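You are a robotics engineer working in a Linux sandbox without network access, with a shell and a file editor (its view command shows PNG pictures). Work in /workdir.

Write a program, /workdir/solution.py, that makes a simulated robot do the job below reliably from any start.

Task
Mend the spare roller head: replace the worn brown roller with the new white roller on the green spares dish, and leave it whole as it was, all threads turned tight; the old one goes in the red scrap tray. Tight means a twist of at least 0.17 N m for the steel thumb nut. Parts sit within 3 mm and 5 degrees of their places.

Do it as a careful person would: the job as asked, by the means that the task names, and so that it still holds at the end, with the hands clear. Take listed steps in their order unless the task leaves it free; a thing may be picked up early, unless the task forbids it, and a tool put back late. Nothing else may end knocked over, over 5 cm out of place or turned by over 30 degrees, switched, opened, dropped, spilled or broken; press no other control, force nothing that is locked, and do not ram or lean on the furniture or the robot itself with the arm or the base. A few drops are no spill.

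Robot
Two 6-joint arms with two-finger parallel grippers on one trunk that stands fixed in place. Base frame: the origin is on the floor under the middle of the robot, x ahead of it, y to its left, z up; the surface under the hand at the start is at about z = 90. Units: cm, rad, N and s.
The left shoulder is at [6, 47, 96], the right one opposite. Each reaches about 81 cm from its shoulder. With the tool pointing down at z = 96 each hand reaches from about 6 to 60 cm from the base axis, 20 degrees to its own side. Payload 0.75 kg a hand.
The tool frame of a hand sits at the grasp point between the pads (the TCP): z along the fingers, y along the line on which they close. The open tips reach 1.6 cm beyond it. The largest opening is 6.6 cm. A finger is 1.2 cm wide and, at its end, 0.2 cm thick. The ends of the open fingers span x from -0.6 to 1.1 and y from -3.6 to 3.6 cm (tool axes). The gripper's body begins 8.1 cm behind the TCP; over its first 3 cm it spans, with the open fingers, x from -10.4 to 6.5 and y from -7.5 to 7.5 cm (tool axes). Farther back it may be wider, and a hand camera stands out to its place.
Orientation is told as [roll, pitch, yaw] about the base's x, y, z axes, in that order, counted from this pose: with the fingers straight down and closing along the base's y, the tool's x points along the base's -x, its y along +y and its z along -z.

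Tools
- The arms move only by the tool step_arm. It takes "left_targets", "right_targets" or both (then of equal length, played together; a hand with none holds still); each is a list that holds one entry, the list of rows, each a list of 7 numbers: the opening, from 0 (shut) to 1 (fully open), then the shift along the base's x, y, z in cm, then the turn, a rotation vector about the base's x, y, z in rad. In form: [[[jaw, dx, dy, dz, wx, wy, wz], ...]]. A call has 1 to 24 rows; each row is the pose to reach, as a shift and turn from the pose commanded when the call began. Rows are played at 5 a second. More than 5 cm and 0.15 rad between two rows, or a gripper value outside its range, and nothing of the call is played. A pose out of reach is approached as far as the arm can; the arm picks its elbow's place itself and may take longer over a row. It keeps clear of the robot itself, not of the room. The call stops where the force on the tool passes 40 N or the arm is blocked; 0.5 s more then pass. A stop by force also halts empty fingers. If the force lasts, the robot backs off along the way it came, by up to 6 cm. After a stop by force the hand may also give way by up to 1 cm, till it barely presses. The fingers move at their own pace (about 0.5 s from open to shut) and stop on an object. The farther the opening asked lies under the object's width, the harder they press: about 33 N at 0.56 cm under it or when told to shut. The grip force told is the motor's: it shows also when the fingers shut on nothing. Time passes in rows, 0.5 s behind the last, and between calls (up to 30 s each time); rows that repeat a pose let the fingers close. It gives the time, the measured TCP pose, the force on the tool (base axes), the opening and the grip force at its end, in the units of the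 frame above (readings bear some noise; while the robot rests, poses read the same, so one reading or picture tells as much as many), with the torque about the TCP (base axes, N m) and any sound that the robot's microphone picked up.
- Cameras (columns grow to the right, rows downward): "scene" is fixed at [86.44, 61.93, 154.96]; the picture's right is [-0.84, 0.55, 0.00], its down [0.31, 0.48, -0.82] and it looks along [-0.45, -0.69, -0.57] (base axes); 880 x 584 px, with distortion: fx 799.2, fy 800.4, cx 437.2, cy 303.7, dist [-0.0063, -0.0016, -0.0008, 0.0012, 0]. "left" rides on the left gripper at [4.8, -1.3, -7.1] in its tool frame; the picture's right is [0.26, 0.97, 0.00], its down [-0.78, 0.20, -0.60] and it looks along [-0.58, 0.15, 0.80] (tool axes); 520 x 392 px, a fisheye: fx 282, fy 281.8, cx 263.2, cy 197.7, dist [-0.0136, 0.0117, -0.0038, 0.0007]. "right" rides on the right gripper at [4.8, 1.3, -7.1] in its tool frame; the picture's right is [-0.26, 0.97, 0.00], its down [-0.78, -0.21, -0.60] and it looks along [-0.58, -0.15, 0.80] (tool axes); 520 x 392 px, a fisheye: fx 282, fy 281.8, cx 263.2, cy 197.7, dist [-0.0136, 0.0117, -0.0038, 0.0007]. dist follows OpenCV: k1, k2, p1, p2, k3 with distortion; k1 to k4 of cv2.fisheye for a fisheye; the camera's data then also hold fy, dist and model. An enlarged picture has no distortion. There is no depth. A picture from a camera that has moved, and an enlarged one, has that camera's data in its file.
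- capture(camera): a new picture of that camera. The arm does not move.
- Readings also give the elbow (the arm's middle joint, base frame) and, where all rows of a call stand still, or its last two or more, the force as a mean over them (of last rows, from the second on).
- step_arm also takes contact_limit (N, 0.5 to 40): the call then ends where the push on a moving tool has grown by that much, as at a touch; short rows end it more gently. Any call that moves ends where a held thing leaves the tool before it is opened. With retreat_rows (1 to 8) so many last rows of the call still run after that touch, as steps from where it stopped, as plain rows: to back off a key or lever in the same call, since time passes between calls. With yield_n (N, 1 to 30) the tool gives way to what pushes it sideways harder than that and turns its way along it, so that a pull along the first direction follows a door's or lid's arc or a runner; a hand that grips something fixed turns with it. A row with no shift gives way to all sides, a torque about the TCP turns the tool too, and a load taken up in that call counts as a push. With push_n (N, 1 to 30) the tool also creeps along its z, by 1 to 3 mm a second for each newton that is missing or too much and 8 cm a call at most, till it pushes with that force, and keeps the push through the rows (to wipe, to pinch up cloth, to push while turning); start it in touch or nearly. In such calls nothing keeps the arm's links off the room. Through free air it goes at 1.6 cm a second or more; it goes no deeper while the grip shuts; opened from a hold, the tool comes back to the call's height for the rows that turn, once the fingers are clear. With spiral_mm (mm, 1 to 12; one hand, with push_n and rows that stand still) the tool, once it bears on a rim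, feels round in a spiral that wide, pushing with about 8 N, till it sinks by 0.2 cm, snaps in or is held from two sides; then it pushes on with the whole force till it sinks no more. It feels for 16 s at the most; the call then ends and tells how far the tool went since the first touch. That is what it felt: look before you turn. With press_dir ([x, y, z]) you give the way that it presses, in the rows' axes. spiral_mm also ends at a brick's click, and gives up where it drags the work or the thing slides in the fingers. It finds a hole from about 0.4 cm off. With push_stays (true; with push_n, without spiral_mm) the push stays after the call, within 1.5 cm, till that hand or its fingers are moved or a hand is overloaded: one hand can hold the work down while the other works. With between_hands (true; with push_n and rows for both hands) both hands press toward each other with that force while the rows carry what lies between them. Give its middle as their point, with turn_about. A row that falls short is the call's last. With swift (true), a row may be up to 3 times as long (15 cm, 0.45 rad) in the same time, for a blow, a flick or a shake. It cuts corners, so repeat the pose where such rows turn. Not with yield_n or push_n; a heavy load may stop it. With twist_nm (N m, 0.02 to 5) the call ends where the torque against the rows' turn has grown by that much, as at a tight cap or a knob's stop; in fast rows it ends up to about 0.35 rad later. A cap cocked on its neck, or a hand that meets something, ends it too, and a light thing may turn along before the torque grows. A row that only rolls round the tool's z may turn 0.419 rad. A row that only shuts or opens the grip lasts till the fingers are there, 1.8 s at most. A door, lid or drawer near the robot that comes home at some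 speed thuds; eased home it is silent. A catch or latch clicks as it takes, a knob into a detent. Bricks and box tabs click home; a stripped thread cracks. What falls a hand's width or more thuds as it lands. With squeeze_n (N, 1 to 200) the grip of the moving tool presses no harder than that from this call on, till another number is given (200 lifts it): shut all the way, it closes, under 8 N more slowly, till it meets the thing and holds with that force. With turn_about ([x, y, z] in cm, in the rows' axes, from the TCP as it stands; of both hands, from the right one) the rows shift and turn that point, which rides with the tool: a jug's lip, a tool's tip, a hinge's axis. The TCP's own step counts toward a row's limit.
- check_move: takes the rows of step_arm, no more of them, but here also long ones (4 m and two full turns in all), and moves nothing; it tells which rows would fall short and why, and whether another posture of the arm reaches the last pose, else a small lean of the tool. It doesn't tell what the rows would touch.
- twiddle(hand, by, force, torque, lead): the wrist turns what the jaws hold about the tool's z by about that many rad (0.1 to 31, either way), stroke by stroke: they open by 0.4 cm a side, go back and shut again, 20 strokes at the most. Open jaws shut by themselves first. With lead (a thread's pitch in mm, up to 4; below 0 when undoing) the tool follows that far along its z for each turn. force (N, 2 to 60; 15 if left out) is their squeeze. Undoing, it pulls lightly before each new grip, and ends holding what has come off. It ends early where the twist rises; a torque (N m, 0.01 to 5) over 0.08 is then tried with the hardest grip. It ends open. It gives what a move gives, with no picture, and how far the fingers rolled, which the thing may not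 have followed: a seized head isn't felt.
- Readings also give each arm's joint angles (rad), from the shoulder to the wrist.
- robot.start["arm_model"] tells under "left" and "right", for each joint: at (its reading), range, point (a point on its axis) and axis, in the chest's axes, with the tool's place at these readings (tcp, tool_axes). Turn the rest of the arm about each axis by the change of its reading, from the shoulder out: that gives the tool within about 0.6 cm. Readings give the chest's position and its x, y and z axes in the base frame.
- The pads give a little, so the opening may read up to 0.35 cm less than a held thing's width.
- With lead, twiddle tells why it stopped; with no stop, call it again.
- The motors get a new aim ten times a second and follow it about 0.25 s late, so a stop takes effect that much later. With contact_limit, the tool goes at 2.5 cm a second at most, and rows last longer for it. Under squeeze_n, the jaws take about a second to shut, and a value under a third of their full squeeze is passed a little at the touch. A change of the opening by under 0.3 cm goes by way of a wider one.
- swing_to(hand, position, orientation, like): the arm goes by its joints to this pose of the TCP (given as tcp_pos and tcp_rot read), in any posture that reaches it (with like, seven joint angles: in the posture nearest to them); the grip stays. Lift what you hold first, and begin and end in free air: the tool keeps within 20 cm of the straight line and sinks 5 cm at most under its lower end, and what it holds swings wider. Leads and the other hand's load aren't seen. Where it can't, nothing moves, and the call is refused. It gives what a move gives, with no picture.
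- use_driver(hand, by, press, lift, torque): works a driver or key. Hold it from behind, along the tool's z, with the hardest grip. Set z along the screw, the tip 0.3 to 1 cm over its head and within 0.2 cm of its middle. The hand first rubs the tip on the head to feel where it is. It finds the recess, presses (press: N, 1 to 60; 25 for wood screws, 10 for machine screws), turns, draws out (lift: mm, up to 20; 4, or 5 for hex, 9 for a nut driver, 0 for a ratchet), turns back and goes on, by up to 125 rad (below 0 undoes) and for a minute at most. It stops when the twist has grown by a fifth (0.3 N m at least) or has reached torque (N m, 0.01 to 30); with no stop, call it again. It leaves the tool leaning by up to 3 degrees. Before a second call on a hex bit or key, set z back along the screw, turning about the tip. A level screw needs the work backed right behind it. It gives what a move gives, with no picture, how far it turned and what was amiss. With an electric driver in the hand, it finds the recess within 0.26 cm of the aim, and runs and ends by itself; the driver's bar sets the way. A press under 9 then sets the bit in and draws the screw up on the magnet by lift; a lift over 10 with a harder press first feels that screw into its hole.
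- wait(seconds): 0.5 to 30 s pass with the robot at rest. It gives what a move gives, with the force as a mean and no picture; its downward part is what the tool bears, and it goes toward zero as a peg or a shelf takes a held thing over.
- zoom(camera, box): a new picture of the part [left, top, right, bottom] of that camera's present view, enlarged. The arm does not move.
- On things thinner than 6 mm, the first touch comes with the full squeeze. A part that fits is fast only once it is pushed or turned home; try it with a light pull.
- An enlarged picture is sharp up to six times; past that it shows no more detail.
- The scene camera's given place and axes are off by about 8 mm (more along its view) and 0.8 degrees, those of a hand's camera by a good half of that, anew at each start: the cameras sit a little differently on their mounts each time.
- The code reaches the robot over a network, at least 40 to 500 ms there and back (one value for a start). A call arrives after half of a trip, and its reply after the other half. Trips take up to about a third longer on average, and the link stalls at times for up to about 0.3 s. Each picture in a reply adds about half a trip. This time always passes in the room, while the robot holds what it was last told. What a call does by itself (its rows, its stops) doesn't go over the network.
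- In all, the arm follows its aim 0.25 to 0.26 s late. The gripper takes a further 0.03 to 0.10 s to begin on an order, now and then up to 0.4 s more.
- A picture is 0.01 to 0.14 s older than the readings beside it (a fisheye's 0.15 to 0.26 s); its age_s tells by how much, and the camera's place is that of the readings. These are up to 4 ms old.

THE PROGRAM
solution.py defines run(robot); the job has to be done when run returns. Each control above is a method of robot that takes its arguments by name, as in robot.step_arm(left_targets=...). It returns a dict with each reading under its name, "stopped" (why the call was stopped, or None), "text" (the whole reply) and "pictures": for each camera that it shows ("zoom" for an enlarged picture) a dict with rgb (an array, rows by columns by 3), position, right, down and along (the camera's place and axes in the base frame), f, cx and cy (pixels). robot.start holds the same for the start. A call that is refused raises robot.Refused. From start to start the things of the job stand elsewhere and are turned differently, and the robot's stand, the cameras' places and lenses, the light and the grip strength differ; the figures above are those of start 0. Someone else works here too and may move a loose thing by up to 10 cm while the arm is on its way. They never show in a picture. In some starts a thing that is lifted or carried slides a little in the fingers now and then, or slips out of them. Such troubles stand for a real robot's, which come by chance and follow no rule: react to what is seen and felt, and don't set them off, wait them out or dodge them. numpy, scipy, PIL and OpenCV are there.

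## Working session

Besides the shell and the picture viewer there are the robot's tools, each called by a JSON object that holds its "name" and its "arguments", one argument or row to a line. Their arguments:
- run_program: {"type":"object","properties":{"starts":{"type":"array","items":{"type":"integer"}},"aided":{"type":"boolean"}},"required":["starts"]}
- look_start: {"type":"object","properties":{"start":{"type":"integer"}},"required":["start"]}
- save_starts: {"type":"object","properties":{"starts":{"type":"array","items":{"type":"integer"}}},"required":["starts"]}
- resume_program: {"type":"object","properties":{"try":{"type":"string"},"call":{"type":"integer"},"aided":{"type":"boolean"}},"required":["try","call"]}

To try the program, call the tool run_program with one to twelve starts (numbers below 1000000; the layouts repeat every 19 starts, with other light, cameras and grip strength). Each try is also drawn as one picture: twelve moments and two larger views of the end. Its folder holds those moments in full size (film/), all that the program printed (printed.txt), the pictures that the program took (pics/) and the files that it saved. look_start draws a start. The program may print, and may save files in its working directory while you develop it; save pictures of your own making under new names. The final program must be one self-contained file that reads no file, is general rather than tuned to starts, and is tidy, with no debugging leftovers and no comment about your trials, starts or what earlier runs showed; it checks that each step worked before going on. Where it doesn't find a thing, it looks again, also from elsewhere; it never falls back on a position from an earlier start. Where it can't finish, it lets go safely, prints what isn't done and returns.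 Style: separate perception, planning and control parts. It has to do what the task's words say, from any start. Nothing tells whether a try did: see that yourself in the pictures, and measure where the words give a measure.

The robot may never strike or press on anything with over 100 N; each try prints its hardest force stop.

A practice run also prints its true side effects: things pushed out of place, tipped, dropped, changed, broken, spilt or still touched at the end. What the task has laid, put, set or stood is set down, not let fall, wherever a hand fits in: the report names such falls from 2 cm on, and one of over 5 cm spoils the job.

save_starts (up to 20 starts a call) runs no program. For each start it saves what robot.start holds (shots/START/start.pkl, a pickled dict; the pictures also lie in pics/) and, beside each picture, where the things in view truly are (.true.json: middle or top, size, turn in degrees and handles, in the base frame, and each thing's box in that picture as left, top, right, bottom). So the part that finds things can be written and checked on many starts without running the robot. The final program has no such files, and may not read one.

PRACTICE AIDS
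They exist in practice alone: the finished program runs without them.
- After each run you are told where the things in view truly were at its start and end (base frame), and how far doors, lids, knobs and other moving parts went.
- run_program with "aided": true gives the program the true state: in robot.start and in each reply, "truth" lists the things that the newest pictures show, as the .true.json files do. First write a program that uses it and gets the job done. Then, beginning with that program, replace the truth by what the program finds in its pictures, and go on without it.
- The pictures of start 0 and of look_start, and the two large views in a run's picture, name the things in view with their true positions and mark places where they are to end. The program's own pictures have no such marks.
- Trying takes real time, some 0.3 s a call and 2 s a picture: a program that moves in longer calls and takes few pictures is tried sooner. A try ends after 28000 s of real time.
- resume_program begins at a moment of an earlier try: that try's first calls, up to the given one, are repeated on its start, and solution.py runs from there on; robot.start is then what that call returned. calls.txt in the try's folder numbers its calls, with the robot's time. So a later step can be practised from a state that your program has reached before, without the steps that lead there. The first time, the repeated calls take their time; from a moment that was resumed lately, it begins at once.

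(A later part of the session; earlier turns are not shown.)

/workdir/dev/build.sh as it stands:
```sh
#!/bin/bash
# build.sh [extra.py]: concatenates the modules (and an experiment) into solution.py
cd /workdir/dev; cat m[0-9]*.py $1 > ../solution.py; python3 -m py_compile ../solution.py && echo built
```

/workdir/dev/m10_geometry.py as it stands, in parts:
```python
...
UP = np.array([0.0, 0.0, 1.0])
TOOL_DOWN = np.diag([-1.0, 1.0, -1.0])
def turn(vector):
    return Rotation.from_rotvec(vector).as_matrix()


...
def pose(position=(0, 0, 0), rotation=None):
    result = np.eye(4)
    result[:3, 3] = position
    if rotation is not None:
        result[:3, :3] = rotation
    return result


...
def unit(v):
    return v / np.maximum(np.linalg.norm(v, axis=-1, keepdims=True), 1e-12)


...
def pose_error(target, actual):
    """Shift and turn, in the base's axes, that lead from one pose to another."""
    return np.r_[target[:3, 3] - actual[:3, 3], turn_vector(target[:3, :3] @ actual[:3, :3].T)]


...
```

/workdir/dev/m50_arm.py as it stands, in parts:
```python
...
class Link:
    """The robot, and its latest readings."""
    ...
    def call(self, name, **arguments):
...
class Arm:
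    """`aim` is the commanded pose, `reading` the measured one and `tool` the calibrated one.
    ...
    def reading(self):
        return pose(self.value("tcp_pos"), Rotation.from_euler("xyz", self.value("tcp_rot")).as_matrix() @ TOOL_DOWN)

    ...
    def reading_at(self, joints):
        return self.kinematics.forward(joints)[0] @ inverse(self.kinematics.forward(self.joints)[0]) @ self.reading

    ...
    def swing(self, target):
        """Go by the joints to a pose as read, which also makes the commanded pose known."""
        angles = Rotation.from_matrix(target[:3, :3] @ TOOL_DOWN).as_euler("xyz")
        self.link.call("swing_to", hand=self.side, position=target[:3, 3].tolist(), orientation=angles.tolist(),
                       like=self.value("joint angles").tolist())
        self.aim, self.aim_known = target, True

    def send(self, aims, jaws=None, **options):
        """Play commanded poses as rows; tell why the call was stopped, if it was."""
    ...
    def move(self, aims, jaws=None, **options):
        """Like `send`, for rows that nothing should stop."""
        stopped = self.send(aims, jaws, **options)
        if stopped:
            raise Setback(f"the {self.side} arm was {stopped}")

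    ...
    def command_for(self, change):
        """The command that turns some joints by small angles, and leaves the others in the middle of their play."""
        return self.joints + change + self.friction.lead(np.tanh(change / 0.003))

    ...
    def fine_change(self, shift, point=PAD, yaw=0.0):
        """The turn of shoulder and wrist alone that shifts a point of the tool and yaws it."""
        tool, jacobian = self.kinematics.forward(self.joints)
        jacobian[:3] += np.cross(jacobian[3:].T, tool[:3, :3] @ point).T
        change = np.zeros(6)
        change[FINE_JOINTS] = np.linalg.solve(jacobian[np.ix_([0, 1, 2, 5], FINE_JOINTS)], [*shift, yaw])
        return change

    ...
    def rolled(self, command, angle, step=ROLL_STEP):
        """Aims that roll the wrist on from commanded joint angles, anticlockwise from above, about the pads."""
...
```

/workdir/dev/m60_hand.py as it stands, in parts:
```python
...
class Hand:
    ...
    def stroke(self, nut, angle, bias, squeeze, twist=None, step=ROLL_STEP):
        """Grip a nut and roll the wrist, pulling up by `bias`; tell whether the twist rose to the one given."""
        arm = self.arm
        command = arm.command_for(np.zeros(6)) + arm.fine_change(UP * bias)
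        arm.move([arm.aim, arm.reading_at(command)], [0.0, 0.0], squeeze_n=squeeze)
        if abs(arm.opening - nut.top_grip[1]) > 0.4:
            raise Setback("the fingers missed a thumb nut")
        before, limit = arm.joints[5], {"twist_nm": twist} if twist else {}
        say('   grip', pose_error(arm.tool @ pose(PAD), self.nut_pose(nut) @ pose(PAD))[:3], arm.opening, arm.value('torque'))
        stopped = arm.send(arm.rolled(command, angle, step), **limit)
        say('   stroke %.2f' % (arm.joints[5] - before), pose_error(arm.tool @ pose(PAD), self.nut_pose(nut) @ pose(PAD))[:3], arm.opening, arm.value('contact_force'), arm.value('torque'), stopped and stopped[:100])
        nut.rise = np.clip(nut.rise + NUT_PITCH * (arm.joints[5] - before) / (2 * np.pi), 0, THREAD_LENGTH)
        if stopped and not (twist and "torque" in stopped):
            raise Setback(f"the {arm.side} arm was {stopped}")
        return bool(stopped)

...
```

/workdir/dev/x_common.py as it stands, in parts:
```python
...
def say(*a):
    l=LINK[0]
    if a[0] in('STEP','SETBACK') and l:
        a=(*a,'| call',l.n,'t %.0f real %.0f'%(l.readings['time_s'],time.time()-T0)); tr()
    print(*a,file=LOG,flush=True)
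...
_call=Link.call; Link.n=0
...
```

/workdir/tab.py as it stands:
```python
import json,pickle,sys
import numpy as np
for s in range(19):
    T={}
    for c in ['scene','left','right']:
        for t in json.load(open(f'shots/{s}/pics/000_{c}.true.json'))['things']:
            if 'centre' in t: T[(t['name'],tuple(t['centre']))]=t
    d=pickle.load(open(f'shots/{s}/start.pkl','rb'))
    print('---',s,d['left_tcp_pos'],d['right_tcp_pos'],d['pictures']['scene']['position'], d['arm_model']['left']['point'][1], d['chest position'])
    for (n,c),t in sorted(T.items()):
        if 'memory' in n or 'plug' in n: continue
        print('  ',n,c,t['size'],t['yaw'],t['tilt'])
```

```bash
cd /workdir/dev; cat m70_job.py x_common.py x_short.py; cat dbg.py
```

```text
# ======================================================================================
# Control: the job. Each step goes on from what is known, so it can be repeated after a setback.
# ======================================================================================

TRIES = 6
SEAT_TOLERANCE = 0.2


class Job:
    def __init__(self, robot):
        link, self.scene = Link(robot), Scene()
        self.hands = [Hand(link, side, self.scene) for side in ("left", "right")]
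        self.arms = [hand.arm for hand in self.hands]

    def steps(self):
        scene = self.scene
        yield "find the head, the new roller and the scrap tray", self.survey
        for part in (*scene.nuts, scene.cover, scene.plate):
            yield f"take the {part.name} off", partial(self.take_off, part)
        yield "put the worn roller in the scrap tray", self.scrap
        for part in (scene.new, scene.plate, scene.cover):
            yield f"put the {part.name} on", partial(self.put_on, part)
        for nut in reversed(scene.nuts):
            yield "screw the thumb nut on tight", partial(self.fasten, nut)
        yield "check that the worn roller is in the scrap tray", self.check_scrap

    def work(self):
        """Do the steps in turn; return what is left undone."""
        steps = list(self.steps())
        for index, (task, step) in enumerate(steps):
            say('STEP', index, task)
            trouble = self.persist(step)
            if trouble:
                return [f"{task} ({trouble})"] + [task for task, _ in steps[index + 1:]]
        return []

    def persist(self, step):
        """Try a step several times; return the last setback if it never works."""
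        for _ in range(TRIES):
            try:
                self.recover()
                return step()
            except Setback as setback:
                say('SETBACK', setback)
                trouble = setback
        return trouble

    def recover(self):
        """Get both hands empty and open, and find the head again if it has gone."""
        for hand in self.hands:
            arm = hand.arm
            if arm.load and arm.opening < 0.8:
                arm.load.lost, arm.load.place, arm.load = True, hand.load_place(), None
            if not arm.load and arm.jaw == 0:
                arm.release(min(arm.opening + 1.8, FULL_OPENING))
        if self.scene.head_lost and self.scene.head is not None:
            self.find_head()
        for hand in self.hands:
            if hand.arm.load:
                hand.park()

    def finish(self):
        self.persist(lambda: None)
        for hand in self.hands:
            try:
                hand.rest()
            except Setback as setback:
                print(f"The {hand.arm.side} hand could not go back: {setback}")

    # ---- choosing a hand ----

    def clear_way_for(self, arm):
        for hand in self.hands:
            if hand.arm is not arm:
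                hand.rest()
        return self.hands[self.arms.index(arm)]

    def hand_of(self, arm):
        """An arm's hand, ready to work, with the other one out of its way."""
        hand = self.clear_way_for(arm)
        if not arm.calibration.lessons:
            hand.calibrate()
        return hand

    def hand_for(self, point):
        """The hand that works best at a point; the one at work is preferred."""
        return self.hand_of(min(self.hands, key=lambda hand: effort(hand.arm, point) + 0.15 * hand.resting).arm)

    # ---- finding things ----

    def find_head(self):
        scene = self.scene
        middle = BENCH_MIDDLE if scene.head is None else scene.head[:3, 3]
        hand = self.clear_way_for(min(self.hands, key=lambda hand: hand.resting).arm)
        for target in lookouts(hand.arm, middle):
            hand.look_from(target)
            if hand.eye.spot_head():
                scene.head_lost = False
                if hand.arm.calibration.lessons:
                    hand.look_at_head()
                    hand.eye.sight_head()
                return
        raise Setback("the roller head is nowhere to be seen")

    def survey(self):
        scene = self.scene
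        if scene.head is None:
            self.find_head()
        hand = self.hand_for(scene.head[:3, 3])
        for count, target in enumerate(lookouts(hand.arm, scene.head[:3, 3])):
            hand.look_from(target)
            view = hand.eye.view()
            if scene.tray is None:
                scene.tray = find_tray(view)
            if scene.new.lost:
                hand.eye.spot_part(scene.new, view)
            if count >= 4 and scene.tray is not None and not scene.new.lost:
                return
        raise Setback("the new roller or the scrap tray is nowhere to be seen")

    def find_tray(self, hand):
        scene = self.scene
        for target in lookouts(hand.arm, scene.tray[:3, 3]):
            hand.look_from(target)
            tray = find_tray(hand.eye.view())
            if tray is not None:
                scene.tray = tray
                return
        raise Setback("the scrap tray is nowhere to be seen")

    def locate(self, part):
        """Look for a part that has been moved or has fallen: on the head, then on the bench around."""
        scene = self.scene
        if not part.lost:
            return
        last, part.seated = scene.place_of(part)[:3, 3], False
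        part.place = pose(last)
        hand = self.hand_for(last)
        if np.linalg.norm((last - scene.head[:3, 3])[:2]) < 9:
            hand.look_at_head()
            if hand.eye.sight_seat(part):
                return
        for target in lookouts(hand.arm, last):
            hand.look_from(target)
            if hand.eye.spot_part(part, hand.eye.view(part.contrast)):
                return
        raise Setback(f"the {part.name} is nowhere to be seen")

    # ---- moving parts ----

    def stand_up(self, part):
        """Make sure that a part is known and upright; one that has toppled is turned up a quarter turn at a time."""
        for _ in range(5):
            self.locate(part)
            if tilt_of(self.scene.place_of(part)) < 0.4:
                return
            hand = self.hand_for(part.place[:3, 3])
            hand.take(part)
            hand.set_down(parking_spot(hand.arm, self.scene, part, hand.arm.tool[:3, 3]))
            part.lost = True
        raise Setback(f"the {part.name} does not stand up")

    def fetch(self, part, point, goals_for):
        """Get a part into the hand that can best bring it to a point; return that hand."""
        arm, spot = plan_carry(self.arms, self.scene, part, point)
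        if spot is not None:
            helper = self.hand_of(next(other for other in self.arms if other is not arm))
            helper.take(part, rest_goals(helper.arm, part, spot))
            helper.set_down(spot)
        hand = self.hand_of(arm)
        hand.take(part, goals_for(arm))
        return hand

    def take_off(self, part):
        self.locate(part)
        if part.seated:
            hand = self.hand_for(self.scene.place_of(part)[:3, 3])
            if isinstance(part, Nut):
                hand.unscrew(part)
            else:
                hand.take(part)
            hand.park()

    def pick_out_worn_roller(self):
        hand = self.hand_for(self.scene.head[:3, 3])
        for yaw in (0.0, 0.7, -0.7):
            hand.look_at_head(yaw)
            if hand.eye.sight_worn_roller():
                return
        raise Setback("no brown roller is to be seen in the head")

    def scrap(self):
        scene = self.scene
        if scene.worn is None:
            self.pick_out_worn_roller()
        worn = scene.worn
        self.locate(worn)
        if not scene.in_tray(worn):
            floor = apply(scene.tray, UP * TRAY_FLOOR)
            hand = self.fetch(worn, floor, lambda arm: rest_goals(arm, worn, floor, worn.tilts))
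            self.find_tray(hand)
            hand.set_down(apply(scene.tray, UP * TRAY_FLOOR))

    def check_scrap(self):
        scene = self.scene
        hand = self.hand_for(scene.tray[:3, 3])
        self.find_tray(hand)
        hand.eye.sight_part(scene.worn)
        self.scrap()

    def put_on(self, part):
        scene = self.scene
        self.stand_up(part)
        if not part.seated or part.rise > SEAT_TOLERANCE:
            hand = self.fetch(part, (scene.head @ part.seat)[:3, 3] + UP * 2, lambda _: seat_goals(scene, part))
            hand.fit_on()
            if not hand.eye.sight_seat(part) or part.rise > SEAT_TOLERANCE:
                part.lost = True
                raise Setback(f"the {part.name} does not sit in its place")

    def fasten(self, nut):
        scene = self.scene
        seat = (scene.head @ nut.seat)[:3, 3]
        self.stand_up(nut)
        if not nut.seated:
            self.fetch(nut, seat, lambda _: seat_goals(scene, nut)).start_thread()
        hand = self.hand_for(seat)
        resists = hand.run_down(nut)
        hand.look_at_nut(nut)
        if nut.rise > SEAT_TOLERANCE:
            self.take_off(nut)
            raise Setback("a thumb nut has stuck on its stud" if resists else "a thumb nut has not caught its thread")
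        if not any(hand.tighten(nut) for _ in range(3)):
            raise Setback("a thumb nut does not get tight")


def run(robot):
    job = Job(robot)
    undone = job.work()
    job.finish()
    print("Not done: " + "; ".join(undone) if undone else "The roller head is mended.")


# ---- dev only ----
import pickle,time,traceback
LOG=open('log.txt','w'); np.set_printoptions(precision=3,suppress=True,linewidth=200)
T0=time.time(); LINK=[None]; TRUE={}
def say(*a):
    l=LINK[0]
    if a[0] in('STEP','SETBACK') and l:
        a=(*a,'| call',l.n,'t %.0f real %.0f'%(l.readings['time_s'],time.time()-T0)); tr()
    print(*a,file=LOG,flush=True)
def extra(r): return [l for l in r['text'].split('\n') if not l.startswith(('left','right','chest','time'))]
_call=Link.call; Link.n=0
def _counted(self,name,**a):
    LINK[0]=self
    r=_call(self,name,**a); self.n+=1
    if r.get('truth'): TRUE['now']=(self.n,[t for t in r['truth'] if 'centre' in t and any(k in t['name'] for k in('roller','nut','cover','plate','tray'))])
    if 'sound' in r.get('text','') or 'heard' in r.get('text',''): say('   SOUND',self.n,[l[:150] for l in extra(r) if 'sound' in l or 'heard' in l])
    if r.get('stopped'): say('   STOP',self.n,r['stopped'][:150])
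    return r
Link.call=_counted
def tr():
    if TRUE: say('   truth#%d'%TRUE['now'][0],' '.join('%s%s/%d/%d'%(t['name'].split()[-1] if 'brown' not in t['name'] else 'brown',tuple(t['centre']),t['yaw'],t['tilt']) for t in TRUE['now'][1]).replace(', ',','))
class _P(pickle.Pickler):
    def persistent_id(self,o):
        if callable(o) and getattr(o,'__module__',0)==__name__ and globals().get(getattr(o,'__name__',''),0) is o: return 'C'+o.__name__
        if o is ROBOT[0]: return 'R'
class _U(pickle.Unpickler):
    def persistent_load(self,p): return ROBOT[0] if p=='R' else globals()[p[1:]]
ROBOT=[None]
def checkpoint(job,name):
    link=job.arms[0].link; ROBOT[0]=link.robot; r=link.readings
    link.readings={k:v for k,v in r.items() if k not in('pictures','truth')}
    with open('ck_%s.pkl'%name,'wb') as f: _P(f).dump(job)
def restore(robot,path):
    ROBOT[0]=robot
    job=_U(open('/workdir/runs/'+path,'rb')).load(); job.arms[0].link.readings=robot.start; LINK[0]=job.arms[0].link
    return job
RESUME=None; LAST=99; DEADLINE=1500
def run(robot):
    job,first=(restore(robot,RESUME),int(RESUME.split('_')[-1][:-4])) if RESUME else (Job(robot),0)
    LINK[0]=job.arms[0].link
    try:
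        for i,(task,step) in list(enumerate(job.steps()))[first:LAST]:
            say('STEP',i,task); checkpoint(job,i)
            trouble=job.persist(step)
            if trouble: say('GAVE UP',trouble); print('gave up',i,trouble); break
        say('STEP','end'); job.finish()
    except BaseException: say(traceback.format_exc()); print('crash')
LAST=2; TRIES=2
import json,glob,pickle,sys,os
def say(*a): pass
for f in sorted(glob.glob('/workdir/dev/m[0-9]*.py')): exec(compile(open(f).read(),f,'exec'))
def loadpic(path):
    d=json.load(open(path[:-4]+'.json')); d['rgb']=cv2.imread(path)[:,:,::-1]; return Picture(d)
def overlay(pic,items,scale=2,spacing=0.08):
    im=cv2.resize(pic.rgb[:,:,::-1],None,fx=scale,fy=scale,interpolation=cv2.INTER_CUBIC).copy()
    cols=[(0,0,255),(0,255,0),(255,0,255),(255,128,0),(0,255,255)]
    for k,(solids,place,others) in enumerate(items):
        p,t,g=visible_edges(solids,place,others,spacing)
        px=pic.project(apply(place,p)); px=px[pic.contains(px,0)]
        q=np.round((px+.5)*scale-.5).astype(int)
        q=q[(q[:,0]<im.shape[1])&(q[:,1]<im.shape[0])]
        im[q[:,1],q[:,0]]=cols[k%5]
        if scale>=2:
            q=q[(q[:,0]<im.shape[1]-1)&(q[:,1]<im.shape[0]-1)]
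            im[q[:,1]+1,q[:,0]]=cols[k%5]; im[q[:,1],q[:,0]+1]=cols[k%5]; im[q[:,1]+1,q[:,0]+1]=cols[k%5]
    return im
def grid(ims,n,w=None):
    if w: ims=[cv2.resize(i,(w,int(i.shape[0]*w/i.shape[1])),interpolation=cv2.INTER_AREA) for i in ims]
    W=max(i.shape[1] for i in ims); ims=list(ims)
    while len(ims)%n: ims.append(ims[0]*0)
    rows=[]
    for i in range(0,len(ims),n):
        H=max(x.shape[0] for x in ims[i:i+n])
        rows.append(np.hstack([np.pad(x,((0,H-x.shape[0]),(0,W-x.shape[1]),(0,0))) for x in ims[i:i+n]]))
    return np.vstack(rows)
np.set_printoptions(precision=3,suppress=True,linewidth=160)
```

```bash
cd /workdir/dev; ./build.sh "x_common.py x_short.py"; python3 tab.py 2>/dev/null | head -25; ls /workdir/dev /workdir/runs | tail -70
```

```text
built
m40_plan.py
m50_arm.py
m60_hand.py
m70_job.py
mont.py
old1
old_arm.txt
old_common.txt
sc1.py
sc2.py
sc3.py
sv.py
sv2.py
sv3.py
sv4.py
t1.py
t2.py
t3.py
x1.py
x2.py
x3.py
x4.py
x5.py
x6.py
x7.py
x8.py
x9.py
x_common.py
x_short.py

/workdir/runs:
002_start1
003_start0
004_start9
005_start1
005_start13
005_start6
006_start4
007_start4
008_start4
009_start6
010_start6
011_start6
012_start6
013_start6
014_start6
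015_start6
016_start6
017_start6
018_start6
019_start4
019_start6
020_start0
020_start13
020_start4
020_start6
021_start0
021_start10
021_start13
021_start4
021_start5
021_start6
022_start0
022_start12
022_start15
022_start16
022_start17
022_start3
022_start7
022_start9
```

{"name": "run_program", "arguments": {
  "starts": [0,7,10],
  "aided": true
}}

```text
start 0: the program ran to its end; ended at 146 s after 72 calls; force stops 0; side effects: none; picture: runs/023_start0/film.png
truly, at the start (base frame, cm): white roller middle [39.2, 1.2, 91.1], turned -51.0 degrees; white roller middle [39.1, 13.2, 94.7], turned -90.0 degrees; white roller middle [39.1, 16.8, 94.7], turned -90.0 degrees; black rotor plate middle [38.0, 15.0, 96.8], turned -90.0 degrees; clear head cover middle [38.0, 15.0, 97.0], turned -90.0 degrees; steel thumb nut middle [38.0, 20.2, 98.2], turned -90.0 degrees; steel thumb nut middle [38.0, 9.8, 98.2], turned -90.0 degrees; worn brown roller middle [35.9, 15.0, 94.7], turned -90.0 degrees; red scrap tray top [34.8, -7.7, 90.4], turned -96.0 degrees; red scrap tray middle [34.8, -7.7, 91.2], turned -96.0 degrees; spare roller head middle [38.0, 15.0, 94.2], turned -90.0 degrees; green spares dish middle [32.5, 2.9, 90.4], turned -85.0 degrees; pump plug middle [50.7, -32.7, 107.0], turned -90.0 degrees; laptop memory module middle [63.6, 9.3, 90.5], turned 72.0 degrees; memory module middle [65.1, 11.0, 90.2], turned -99.0 degrees; memory module middle [68.3, 13.7, 90.1], turned -99.0 degrees
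truly, at the end (base frame, cm): white roller middle [39.2, 1.2, 91.1], turned -51.0 degrees; white roller middle [38.9, 13.4, 94.7], turned -88.0 degrees; white roller middle [38.8, 17.0, 94.7], turned -88.0 degrees; black rotor plate middle [37.8, 15.2, 96.8], turned -88.0 degrees; clear head cover middle [37.8, 15.2, 97.0], turned -88.0 degrees; steel thumb nut middle [39.7, 29.4, 90.8], turned -4.0 degrees; steel thumb nut middle [38.0, 10.0, 98.2], turned -88.0 degrees; worn brown roller middle [35.7, 15.1, 94.7], turned -88.0 degrees; red scrap tray top [34.8, -7.7, 90.4], turned -96.0 degrees; pump plug middle [50.7, -32.7, 107.0], turned -90.0 degrees; spare roller head middle [37.8, 15.2, 94.2], turned -88.0 degrees; red scrap tray middle [34.8, -7.7, 91.2], turned -96.0 degrees; green spares dish middle [32.5, 2.9, 90.4], turned -85.0 degrees

start 7: the program ran to its end; ended at 120 s after 65 calls; force stops 0; side effects: none; picture: runs/023_start7/film.png
truly, at the start (base frame, cm): white roller middle [33.4, -13.2, 91.1], turned 141.0 degrees; white roller middle [39.1, 3.2, 94.7], turned -90.0 degrees; white roller middle [39.1, 6.8, 94.7], turned -90.0 degrees; black rotor plate middle [38.0, 5.0, 96.8], turned -90.0 degrees; clear head cover middle [38.0, 5.0, 97.0], turned -90.0 degrees; steel thumb nut middle [38.0, 10.2, 98.2], turned -90.0 degrees; steel thumb nut middle [38.0, -0.2, 98.2], turned -90.0 degrees; worn brown roller middle [35.9, 5.0, 94.7], turned -90.0 degrees; red scrap tray top [44.3, -7.6, 90.4], turned 171.0 degrees; green spares dish middle [34.5, -7.5, 90.4], turned -90.0 degrees; spare roller head middle [38.0, 5.0, 94.2], turned -90.0 degrees; red scrap tray middle [44.3, -7.6, 91.2], turned 171.0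 degrees; pump plug middle [50.7, -42.7, 107.0], turned -90.0 degrees
truly, at the end (base frame, cm): white roller middle [33.4, -13.2, 91.1], turned 141.0 degrees; white roller middle [39.1, 3.2, 94.7], turned -90.0 degrees; white roller middle [39.1, 6.8, 94.7], turned -90.0 degrees; black rotor plate middle [38.0, 5.0, 96.8], turned -90.0 degrees; clear head cover middle [38.0, 5.0, 97.0], turned -90.0 degrees; steel thumb nut middle [38.0, 10.2, 98.6], turned 106.0 degrees; steel thumb nut middle [38.0, -0.2, 98.2], turned -90.0 degrees; worn brown roller middle [35.9, 5.0, 94.7], turned -90.0 degrees; red scrap tray top [44.3, -7.6, 90.4], turned 171.0 degrees; pump plug middle [50.7, -42.7, 107.0], turned -90.0 degrees; green spares dish middle [34.5, -7.5, 90.4], turned -90.0 degrees; spare roller head middle [38.0, 5.0, 94.2], turned -90.0 degrees; red scrap tray middle [44.3, -7.6, 91.2], turned 171.0 degrees
gave up 1 step_arm was refused: row 1 steps farther than a row can; nothing moved

start 10: the program ran to its end; ended at 141 s after 71 calls; force stops 0; side effects: none; picture: runs/023_start10/film.png
truly, at the start (base frame, cm): white roller middle [48.5, 3.3, 91.1], turned 56.0 degrees; white roller middle [34.1, 3.2, 94.7], turned -90.0 degrees; white roller middle [34.1, 6.8, 94.7], turned -90.0 degrees; black rotor plate middle [33.0, 5.0, 96.8], turned -90.0 degrees; clear head cover middle [33.0, 5.0, 97.0], turned -90.0 degrees; steel thumb nut middle [33.0, 10.2, 98.2], turned -90.0 degrees; steel thumb nut middle [33.0, -0.2, 98.2], turned -90.0 degrees; worn brown roller middle [30.9, 5.0, 94.7], turned -90.0 degrees; red scrap tray top [42.1, -9.5, 90.4], turned -101.0 degrees; green spares dish middle [27.7, -12.0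, 90.4], turned -89.0 degrees; spare roller head middle [33.0, 5.0, 94.2], turned -90.0 degrees; red scrap tray middle [42.1, -9.5, 91.2], turned -101.0 degrees; pump plug middle [45.7, -42.7, 107.0], turned -90.0 degrees; laptop memory module middle [58.6, -0.7, 90.5], turned 72.0 degrees; memory module middle [60.1, 1.0, 90.2], turned -99.0 degrees; memory module middle [63.3, 3.7, 90.1], turned -99.0 degrees
truly, at the end (base frame, cm): white roller middle [48.5, 3.3, 91.1], turned 56.0 degrees; white roller middle [34.0, 3.2, 94.7], turned -90.0 degrees; white roller middle [34.0, 6.8, 94.7], turned -90.0 degrees; black rotor plate middle [33.0, 5.0, 96.8], turned -90.0 degrees; clear head cover middle [33.0, 5.0, 97.0], turned -90.0 degrees; steel thumb nut middle [34.2, 18.8, 90.8], turned -10.0 degrees; steel thumb nut middle [33.0, -0.2, 98.2], turned -90.0 degrees; worn brown roller middle [30.9, 5.0, 94.7], turned -90.0 degrees; red scrap tray top [42.1, -9.5, 90.4], turned -101.0 degrees; pump plug middle [45.7, -42.7, 107.0], turned -90.0 degrees; green spares dish middle [27.7, -12.0, 90.4], turned -89.0 degrees; spare roller head middle [33.0, 5.0, 94.2], turned -90.0 degrees; red scrap tray middle [42.1, -9.5, 91.2], turned -101.0 degrees; memory module middle [62.9, 32.2, 91.9], turned -116.0 degrees; memory module middle [63.8, 29.1, 93.3], turned -116.0 degrees; memory module middle [63.5, 31.0, 91.9], turned -116.0 degrees
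```

```bash
cd /workdir/runs; cut -c1-210 023_start0/log.txt | head -150
```

```text
STEP 0 find the head, the new roller and the scrap tray | call 0 t 0 real 0
   find_head [326. 326. 326. 328. 329. 348. 348. 348. 348. 349.]
mount left 0.9822227005407098 [-0.025  0.061 -0.198  0.003  0.001  0.008]
   head sup 0.60 1158 [-0.113  0.082  0.006] [ 0.426 -2.338  0.302] True
   head sup 0.59 1163 [-0.     0.008 -0.034] [-0.166 -0.089 -0.268] False
   tray fit 0.66 372 [34.246 -8.461 89.644]
   tray fit 0.66 372 [34.25  -8.456 89.65 ]
   tray fit 0.56 385 [34.368 -7.215 89.369]
   part new roller sup 0.83 174 tilt 0.00 [38.639  0.622 89.829] [-0.104 -0.052 -0.171 -0.012 -0.001 -0.   ]
   colour [219. 205. 185.]
   truth#23 roller(39.2,1.2,91.1)/-51/0 roller(39.1,13.2,94.7)/-90/0 roller(39.1,16.8,94.7)/-90/0 plate(38.0,15.0,96.8)/-90/0 cover(38.0,15.0,97.0)/-90/0 nut(38.0,20.2,98.2)/-90/0 nut(38.0,9.8,98.2)/-90/0 brown
STEP 1 take the thumb nut off | call 23 t 42 real 78
   head sup 0.59 884 [ 0.008 -0.013  0.015] [0.032 0.317 0.193] False
   seat thumb nut sup 0.58 194 [ 0.022 -0.016  0.088 -0.    -0.003  0.   ]
   colour [233. 219. 204.]
      s [ 0.292 -0.209 -0.105] [-0.03  -0.011 -0.13 ] j2 1.47 [-24.701 -13.354] [11.598  7.71 ]
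      s [ 0.139 -0.045 -0.058] [0.368 0.43  0.476] j2 1.47 [-24.701 -13.354] [11.598  7.71 ]
      s [ 0.042 -0.022 -0.379] [0.151 0.38  0.221] j2 1.51 [-17.368 -12.451] [11.603  7.741]
      s [ 0.043 -0.06  -0.017] [-0.271 -0.098 -0.006] j2 1.51 [-18.232 -12.451] [11.605  7.741]
      s [ 0.009  0.06  -0.022] [-0.813 -1.636  0.003] j2 1.51 [-18.232 -12.451] [11.605  7.741]
   grip [ 0.043 -0.02   0.02 ] 2.36 [ 0.05 -0.15 -0.11]
   stroke 0.59 [ 0.018 -0.011  0.047] 2.36 [ 0.4 -0.2  0.2] [-0.19  0.04 -0.12] None
   grip [ 0.007 -0.011  0.048] 2.43 [-0.17 -0.05  0.01]
   stroke 4.99 [ 0.077 -0.033  0.107] 2.39 [-0.1 -0.4  1.1] [-0.09  0.07 -0.07] None
      s [ 0.066  0.044 -0.134] [ 0.883 -0.197  0.001] j2 1.54 [-18.232 -12.451] [11.605  7.741]
   grip [-0.037  0.006  0.152] 2.42 [ 0.15  0.02 -0.09]
   stroke 5.58 [-0.009  0.047  0.218] 2.41 [ 0.2  0.  -0.6] [ 0.09 -0.14 -0.05] None
      s [-0.016  0.061 -0.105] [ 1.131 -0.224  0.002] j2 1.54 [-18.232 -12.451] [11.605  7.741]
   grip [ 0.024 -0.008  0.104] 2.43 [ 0.04 -0.17 -0.08]
   stroke 5.60 [ 0.031 -0.006  0.179] 2.43 [0.6 0.2 0.6] [-0.07 -0.12 -0.08] None
      s [ 0.101  0.096 -0.112] [ 1.251 -0.572 -0.001] j2 1.54 [-18.232 -12.451] [11.605  7.741]
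   grip [-0.007 -0.001  0.109] 2.39 [ 0.15 -0.01 -0.05]
   stroke 5.59 [0.012 0.047 0.135] 2.38 [-0.1  0.3  1.5] [ 0.02 -0.17 -0.07] None
      s [ 0.001 -0.006 -0.101] [ 1.205 -0.675 -0.003] j2 1.53 [-18.232 -12.451] [11.605  7.741]
   grip [ 0.02  -0.008  0.123] 2.41 [-0.01 -0.2  -0.11]
   stroke 5.59 [0.018 0.009 0.167] 2.4 [ 0.   0.3 -0.1] [ 0.07 -0.2  -0.04] None
      s [ 0.032  0.108 -0.095] [ 1.466 -0.769 -0.003] j2 1.53 [-18.232 -12.451] [11.605  7.741]
   grip [-0.031  0.005  0.104] 2.41 [ 0.06 -0.05 -0.1 ]
   stroke 5.59 [0.014 0.024 0.12 ] 2.43 [-0.7  1.1  0.5] [ 0.03 -0.1  -0.12] None
      s [-0.017 -0.101 -0.098] [1.928 0.799 0.016] j2 1.53 [-18.232 -12.451] [11.605  7.741]
      s [-0.12  -0.051 -0.174] [ 0.056 -0.129 -0.039] j2 1.49 [-19.748  -6.433] [11.602  6.761]
   lifted [-0.493 -0.001  0.242] of 1.20 [ -3.4   2.  -20.1] 2.38
      s [-0.037 -0.04  -0.055] [-1.22  -1.252  0.01 ] j2 1.49 [-19.748  -6.433] [11.602  6.761]
   grip [-0.045  0.02   0.037] 2.39 [-0.13  0.17 -0.08]
   stroke 5.58 [-0.253 -0.09   0.049] 2.39 [-1.4 -0.3 -0.5] [-0.05 -0.03 -0.05] None
      s [ 0.099 -0.035 -0.07 ] [1.415 1.408 0.003] j2 1.53 [-19.748  -6.433] [11.602  6.761]
   lifted [-0.12   0.076  1.192] of 1.20 [ 2.  -1.2 -2.2] 2.36
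   load thumb nut sup 0.58 161 [-0.423  0.186  0.083  0.009  0.038  0.   ] 2.36
   spot cost 0.63 [39.2 28.8 90. ]
   spot cost 0.63 [39.2 28.8 90. ]
   release cost 0.08 roll 0.04 tilt 0.00
   load thumb nut sup 0.63 162 [-0.032  0.     0.039 -0.001  0.005  0.   ] 2.36
   went 0.17
   down [ 0.004  0.136  0.092 -0.001  0.005 -0.004]
   truth#70 roller(39.2,1.2,91.1)/-51/0 roller(38.9,13.4,94.7)/-88/0 roller(38.8,17.0,94.7)/-88/0 plate(37.8,15.2,96.8)/-88/0 cover(37.8,15.2,97.0)/-88/0 nut(39.7,29.4,90.8)/-4/0 nut(38.0,10.0,98.2)/-88/0 brown
STEP end | call 70 t 143 real 260
```

```bash
cd /workdir/runs; grep -v "^      s" 023_start7/log.txt | cut -c1-210 | tail -40; tail -12 023_start7/calls.txt | cut -c1-400
```

```text
mount left 0.9341250670425658 [ 0.588 -0.273 -0.612 -0.001  0.002 -0.004]
   head sup 0.52 1183 [ 0.624 -0.4   -0.052] [-0.518 -2.614 -0.237] True
   head sup 0.54 1199 [-0.067  0.016  0.003] [-0.152 -0.014 -0.182] False
   tray fit 0.39 274 [42.281 -8.332 90.339]
   tray fit 0.22 288 [41.347 -7.343 89.831]
   tray fit 0.21 297 [40.242 -7.557 89.68 ]
   part new roller sup 0.84 175 tilt 0.00 [ 31.657 -13.264  90.099] [-0.124  0.353  0.099  0.005  0.     0.004]
   colour [144. 134. 117.]
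   tray fit 0.57 264 [42.763 -8.276 89.877]
   tray fit 0.59 244 [42.569 -8.077 90.049]
   tray fit 0.28 294 [42.857 -9.188 90.014]
   truth#23 roller(33.4,-13.2,91.1)/141/0 roller(39.1,3.2,94.7)/-90/0 roller(39.1,6.8,94.7)/-90/0 plate(38.0,5.0,96.8)/-90/0 cover(38.0,5.0,97.0)/-90/0 nut(38.0,10.2,98.2)/-90/0 nut(38.0,-0.2,98.2)/-90/0 brown(
STEP 1 take the thumb nut off | call 23 t 37 real 65
   head sup 0.55 824 [-0.093  0.182  0.045] [-0.059  0.091  0.294] False
   seat thumb nut sup 0.60 192 [-0.009  0.016  0.026  0.002 -0.002  0.   ]
   colour [189. 180. 171.]
   grip [ 0.032 -0.083  0.003] 2.4 [ 0.14 -0.11 -0.05]
   stroke 0.60 [ 0.048 -0.032  0.006] 2.4 [-1.2  1.4  0.9] [-0.07 -0.09 -0.08] None
   grip [ 0.058 -0.04  -0.004] 2.42 [0.21 0.07 0.05]
   stroke 4.98 [ 0.003 -0.086  0.05 ] 2.41 [ 2.1 -4.3  1.9] [ 0.    0.06 -0.08] None
   grip [ 0.033 -0.047  0.073] 2.4 [ 0.1  -0.01 -0.08]
   stroke 5.58 [-0.003 -0.068  0.157] 2.4 [ 1.5 -2.7  1. ] [ 0.07 -0.11 -0.08] None
   grip [ 0.047 -0.075  0.232] 2.4 [ 0.04 -0.09 -0.01]
   stroke 5.57 [-0.007 -0.072  0.308] 2.4 [ 2.  -3.4 -1.8] [-0.01 -0.12 -0.07] None
   grip [-0.003 -0.03   0.253] 2.4 [0.2  0.04 0.03]
   truth#46 roller(33.4,-13.2,91.1)/141/0 roller(39.1,3.2,94.7)/-90/0 roller(39.1,6.8,94.7)/-90/0 plate(38.0,5.0,96.8)/-90/0 cover(38.0,5.0,97.0)/-90/0 nut(38.0,10.2,98.5)/148/0 nut(38.0,-0.2,98.2)/-90/0 brown(
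SETBACK step_arm was refused: row 1 steps farther than a row can; nothing moved | call 46 t 85 real 177
   head sup 0.55 800 [-0.036 -0.02   0.058] [-0.386  0.018 -0.08 ] True
   seat thumb nut sup 0.59 192 [ 0.01  -0.004  0.243  0.    -0.    -0.   ]
   colour [163.5 155.5 148. ]
   grip [ 0.006 -0.059  0.079] 2.38 [ 0.13  0.15 -0.02]
   stroke 0.59 [ 0.026 -0.038  0.079] 2.38 [ 3.8 -2.1  0. ] [-0.07 -0.09 -0.06] None
   grip [ 0.026 -0.033  0.068] 2.43 [0.1  0.08 0.01]
   stroke 4.98 [ 0.02  -0.047  0.163] 2.43 [ 3.1 -4.8  1. ] [ 0.08  0.03 -0.08] None
   grip [ 0.018 -0.054  0.188] 2.35 [-0.08 -0.16 -0.1 ]
   truth#60 roller(33.4,-13.2,91.1)/141/0 roller(39.1,3.2,94.7)/-90/0 roller(39.1,6.8,94.7)/-90/0 plate(38.0,5.0,96.8)/-90/0 cover(38.0,5.0,97.0)/-90/0 nut(38.0,10.2,98.6)/106/0 nut(38.0,-0.2,98.2)/-90/0 brown(
SETBACK step_arm was refused: row 1 steps farther than a row can; nothing moved | call 60 t 114 real 223
GAVE UP step_arm was refused: row 1 steps farther than a row can; nothing moved
   truth#60 roller(33.4,-13.2,91.1)/141/0 roller(39.1,3.2,94.7)/-90/0 roller(39.1,6.8,94.7)/-90/0 plate(38.0,5.0,96.8)/-90/0 cover(38.0,5.0,97.0)/-90/0 nut(38.0,10.2,98.6)/106/0 nut(38.0,-0.2,98.2)/-90/0 brown(
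STEP end | call 60 t 114 real 223
52 96.3 s step_arm
53 97.4 s step_arm
54 100.3 s step_arm
55 101.6 s step_arm
56 102.7 s step_arm
57 103.7 s step_arm
58 107.0 s step_arm
59 111.5 s step_arm
60 113.8 s step_arm
61 115.5 s step_arm
62 117.0 s step_arm
63 120.4 s swing_to
```

```bash
cd /workdir/dev; cat > x_roll.py <<'EOF'
def run(robot):
    link=Link(robot); LINK[0]=link; arm=Arm(link,'left')
    arm.swing(pose((38,18,108),turn((0,-0.3,0))@TOOL_DOWN))
    sign=1
    def attempt(shift,axis,ang=0.41):
        nonlocal sign
        row=[1.0,*shift,*(unit(axis)*ang*sign)]
        try:
            robot.step_arm(left_targets=[[[float(v) for v in row]]])
        except robot.Refused as e: return False
        back=[[1.0,*map(float,-np.array(row[1:])*k/3)] for k in (1,2,3)]
        link.call('step_arm',left_targets=[back]); sign=-sign
        return True
    z=arm.aim[:3,2]; x=arm.aim[:3,0]; y=arm.aim[:3,1]
    say('lead',pose_error(arm.aim,arm.reading), x@arm.reading[:3,2], y@arm.reading[:3,2])
    def bis(f,hi):
        lo=0
        if f(hi): return 'all'
        for _ in range(6):
            m=(lo+hi)/2
            if f(m): lo=m
            else: hi=m
        return lo,hi
    for name,v in (('x',x),('-x',-x),('y',y)):
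        say('axis',name,bis(lambda d:attempt(np.zeros(3),z+d*v),0.4))
    say('axis x 0.3',bis(lambda d:attempt(np.zeros(3),z+d*x,0.3),0.6))
    say('shift x',bis(lambda d:attempt(d*x,z),2.0))
    say('shift z',bis(lambda d:attempt(-d*z,z),2.0))
EOF
./build.sh "x_common.py x_roll.py"
```

```text
built
```

{"name": "run_program", "arguments": {
  "starts": [0],
  "aided": true
}}

```text
start 0: the program ran to its end; ended at 31 s after 56 calls; force stops 0; side effects: none; picture: runs/024_start0/film.png
truly, at the start (base frame, cm): white roller middle [39.2, 1.2, 91.1], turned -51.0 degrees; white roller middle [39.1, 13.2, 94.7], turned -90.0 degrees; white roller middle [39.1, 16.8, 94.7], turned -90.0 degrees; black rotor plate middle [38.0, 15.0, 96.8], turned -90.0 degrees; clear head cover middle [38.0, 15.0, 97.0], turned -90.0 degrees; steel thumb nut middle [38.0, 20.2, 98.2], turned -90.0 degrees; steel thumb nut middle [38.0, 9.8, 98.2], turned -90.0 degrees; worn brown roller middle [35.9, 15.0, 94.7], turned -90.0 degrees; red scrap tray top [34.8, -7.7, 90.4], turned -96.0 degrees; red scrap tray middle [34.8, -7.7, 91.2], turned -96.0 degrees; spare roller head middle [38.0, 15.0, 94.2], turned -90.0 degrees; green spares dish middle [32.5, 2.9, 90.4], turned -85.0 degrees; pump plug middle [50.7, -32.7, 107.0], turned -90.0 degrees; laptop memory module middle [63.6, 9.3, 90.5], turned 72.0 degrees; memory module middle [65.1, 11.0, 90.2], turned -99.0 degrees; memory module middle [68.3, 13.7, 90.1], turned -99.0 degrees
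truly, at the end (base frame, cm): white roller middle [39.2, 1.2, 91.1], turned -51.0 degrees; white roller middle [39.1, 13.2, 94.7], turned -90.0 degrees; white roller middle [39.1, 16.8, 94.7], turned -90.0 degrees; black rotor plate middle [38.0, 15.0, 96.8], turned -90.0 degrees; clear head cover middle [38.0, 15.0, 97.0], turned -90.0 degrees; steel thumb nut middle [38.0, 20.2, 98.2], turned -90.0 degrees; steel thumb nut middle [38.0, 9.8, 98.2], turned -90.0 degrees; worn brown roller middle [35.9, 15.0, 94.7], turned -90.0 degrees; red scrap tray top [34.8, -7.7, 90.4], turned -96.0 degrees; spare roller head middle [38.0, 15.0, 94.2], turned -90.0 degrees; red scrap tray middle [34.8, -7.7, 91.2], turned -96.0 degrees; green spares dish middle [32.5, 2.9, 90.4], turned -85.0 degrees; laptop memory module middle [63.6, 9.3, 90.5], turned 72.0 degrees; memory module middle [65.1, 11.0, 90.2], turned -99.0 degrees; pump plug middle [50.7, -32.7, 107.0], turned -90.0 degrees; memory module middle [68.3, 13.7, 90.1], turned -99.0 degrees
```

```bash
cd /workdir/runs; cat 024_start0/log.txt; grep -v "^      s" 023_start10/log.txt | cut -c1-160 | tail -22
```

```text
lead [ 0.24   0.2    0.3   -0.005 -0.015  0.001] 0.014990233888083947 0.004437661667940598
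axis x (0.25, 0.25625)
axis -x (0.25, 0.25625)
axis y (0.25, 0.25625)
axis x 0.3 (0.24374999999999997, 0.25312499999999993)
shift x (0.1875, 0.21875)
shift z (0.1875, 0.21875)
   stroke 5.58 [ 0.022 -0.025  0.288] 2.4 [ 2.3 -2.6 -0.7] [-0.01 -0.2  -0.06] None
   grip [-0.108  0.091  0.048] 2.4 [-0.03 -0.05  0.01]
   stroke 5.56 [-0.003  0.123  0.106] 2.4 [ 1.  -0.6 -2.1] [ 0.   -0.09 -0.07] None
   grip [ 0.055 -0.04   0.052] 2.45 [-0.13  0.03 -0.1 ]
   stroke 5.58 [ 0.027 -0.062  0.106] 2.45 [ 1.7 -2.5 -0.3] [-0.03 -0.06 -0.09] None
   grip [0.023 0.034 0.042] 2.35 [ 0.15  0.06 -0.06]
   stroke 5.59 [0.047 0.019 0.115] 2.38 [-1.8  3.6 -0.3] [ 0.02 -0.03 -0.06] None
   grip [-0.044  0.063  0.064] 2.41 [-0.1   0.11 -0.11]
   stroke 5.59 [0.001 0.066 0.128] 2.39 [ 1.4 -1.2  2.5] [-0.03  0.   -0.09] None
   grip [ 0.078 -0.038  0.069] 2.45 [ 0.   -0.13 -0.1 ]
   stroke 5.58 [ 0.053 -0.043  0.061] 2.45 [-1.2  2.2 -0.6] [ 0.02 -0.01 -0.08] None
   lifted [0.005 0.084 1.237] of 1.20 [-1.4  3.4 -3.3] 2.33
   load thumb nut sup 0.63 151 [-0.02   0.004 -0.053 -0.012 -0.007 -0.   ] 2.33
   spot cost 0.61 [34.  17.6 90. ]
   spot cost 0.61 [34.  17.6 90. ]
   release cost 0.03 roll -0.10 tilt 0.00
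   load thumb nut sup 0.57 151 [-0.038  0.01   0.087 -0.006 -0.    -0.   ] 2.33
   went 0.25
   went 0.00
   down [ 0.16  -0.043  0.007  0.002 -0.007  0.003]
   truth#69 roller(48.5,3.3,91.1)/56/0 roller(34.0,3.2,94.7)/-90/0 roller(34.0,6.8,94.7)/-90/0 plate(33.0,5.0,96.8)/-90/0 cover(33.0,5.0,97.0)/-90/0 nut(34.2,18
STEP end | call 69 t 138 real 259
```

```bash
cd /workdir/dev; python3 - <<'EOF'
import re
s=open('m60_hand.py').read()
s=s.replace("""        command = arm.command_for(np.zeros(6)) + arm.fine_change(UP * bias)
        arm.move([arm.aim, arm.reading_at(command)], [0.0, 0.0], squeeze_n=squeeze)
""","""        command = arm.command_for(np.zeros(6)) + arm.fine_change(UP * bias)
        aims = arm.rolled(command, angle, step)
        arm.move([arm.aim, arm.reading_at(command)], [0.0, 0.0], squeeze_n=squeeze)
""").replace("stopped = arm.send(arm.rolled(command, angle, step), **limit)","stopped = arm.send(aims, **limit)")
open('m60_hand.py','w').write(s)
s=open('x_common.py').read()
s=s.replace("    r=_call(self,name,**a); self.n+=1\n","    r=_call(self,name,**a); self.n+=1\n    if self.readings['time_s']>DEADLINE: raise RuntimeError('deadline')\n")
open('x_common.py','w').write(s)
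EOF
echo "TRIES=3; DEADLINE=1100" > x_short.py; ./build.sh "x_common.py x_short.py"
```

```text
built
```

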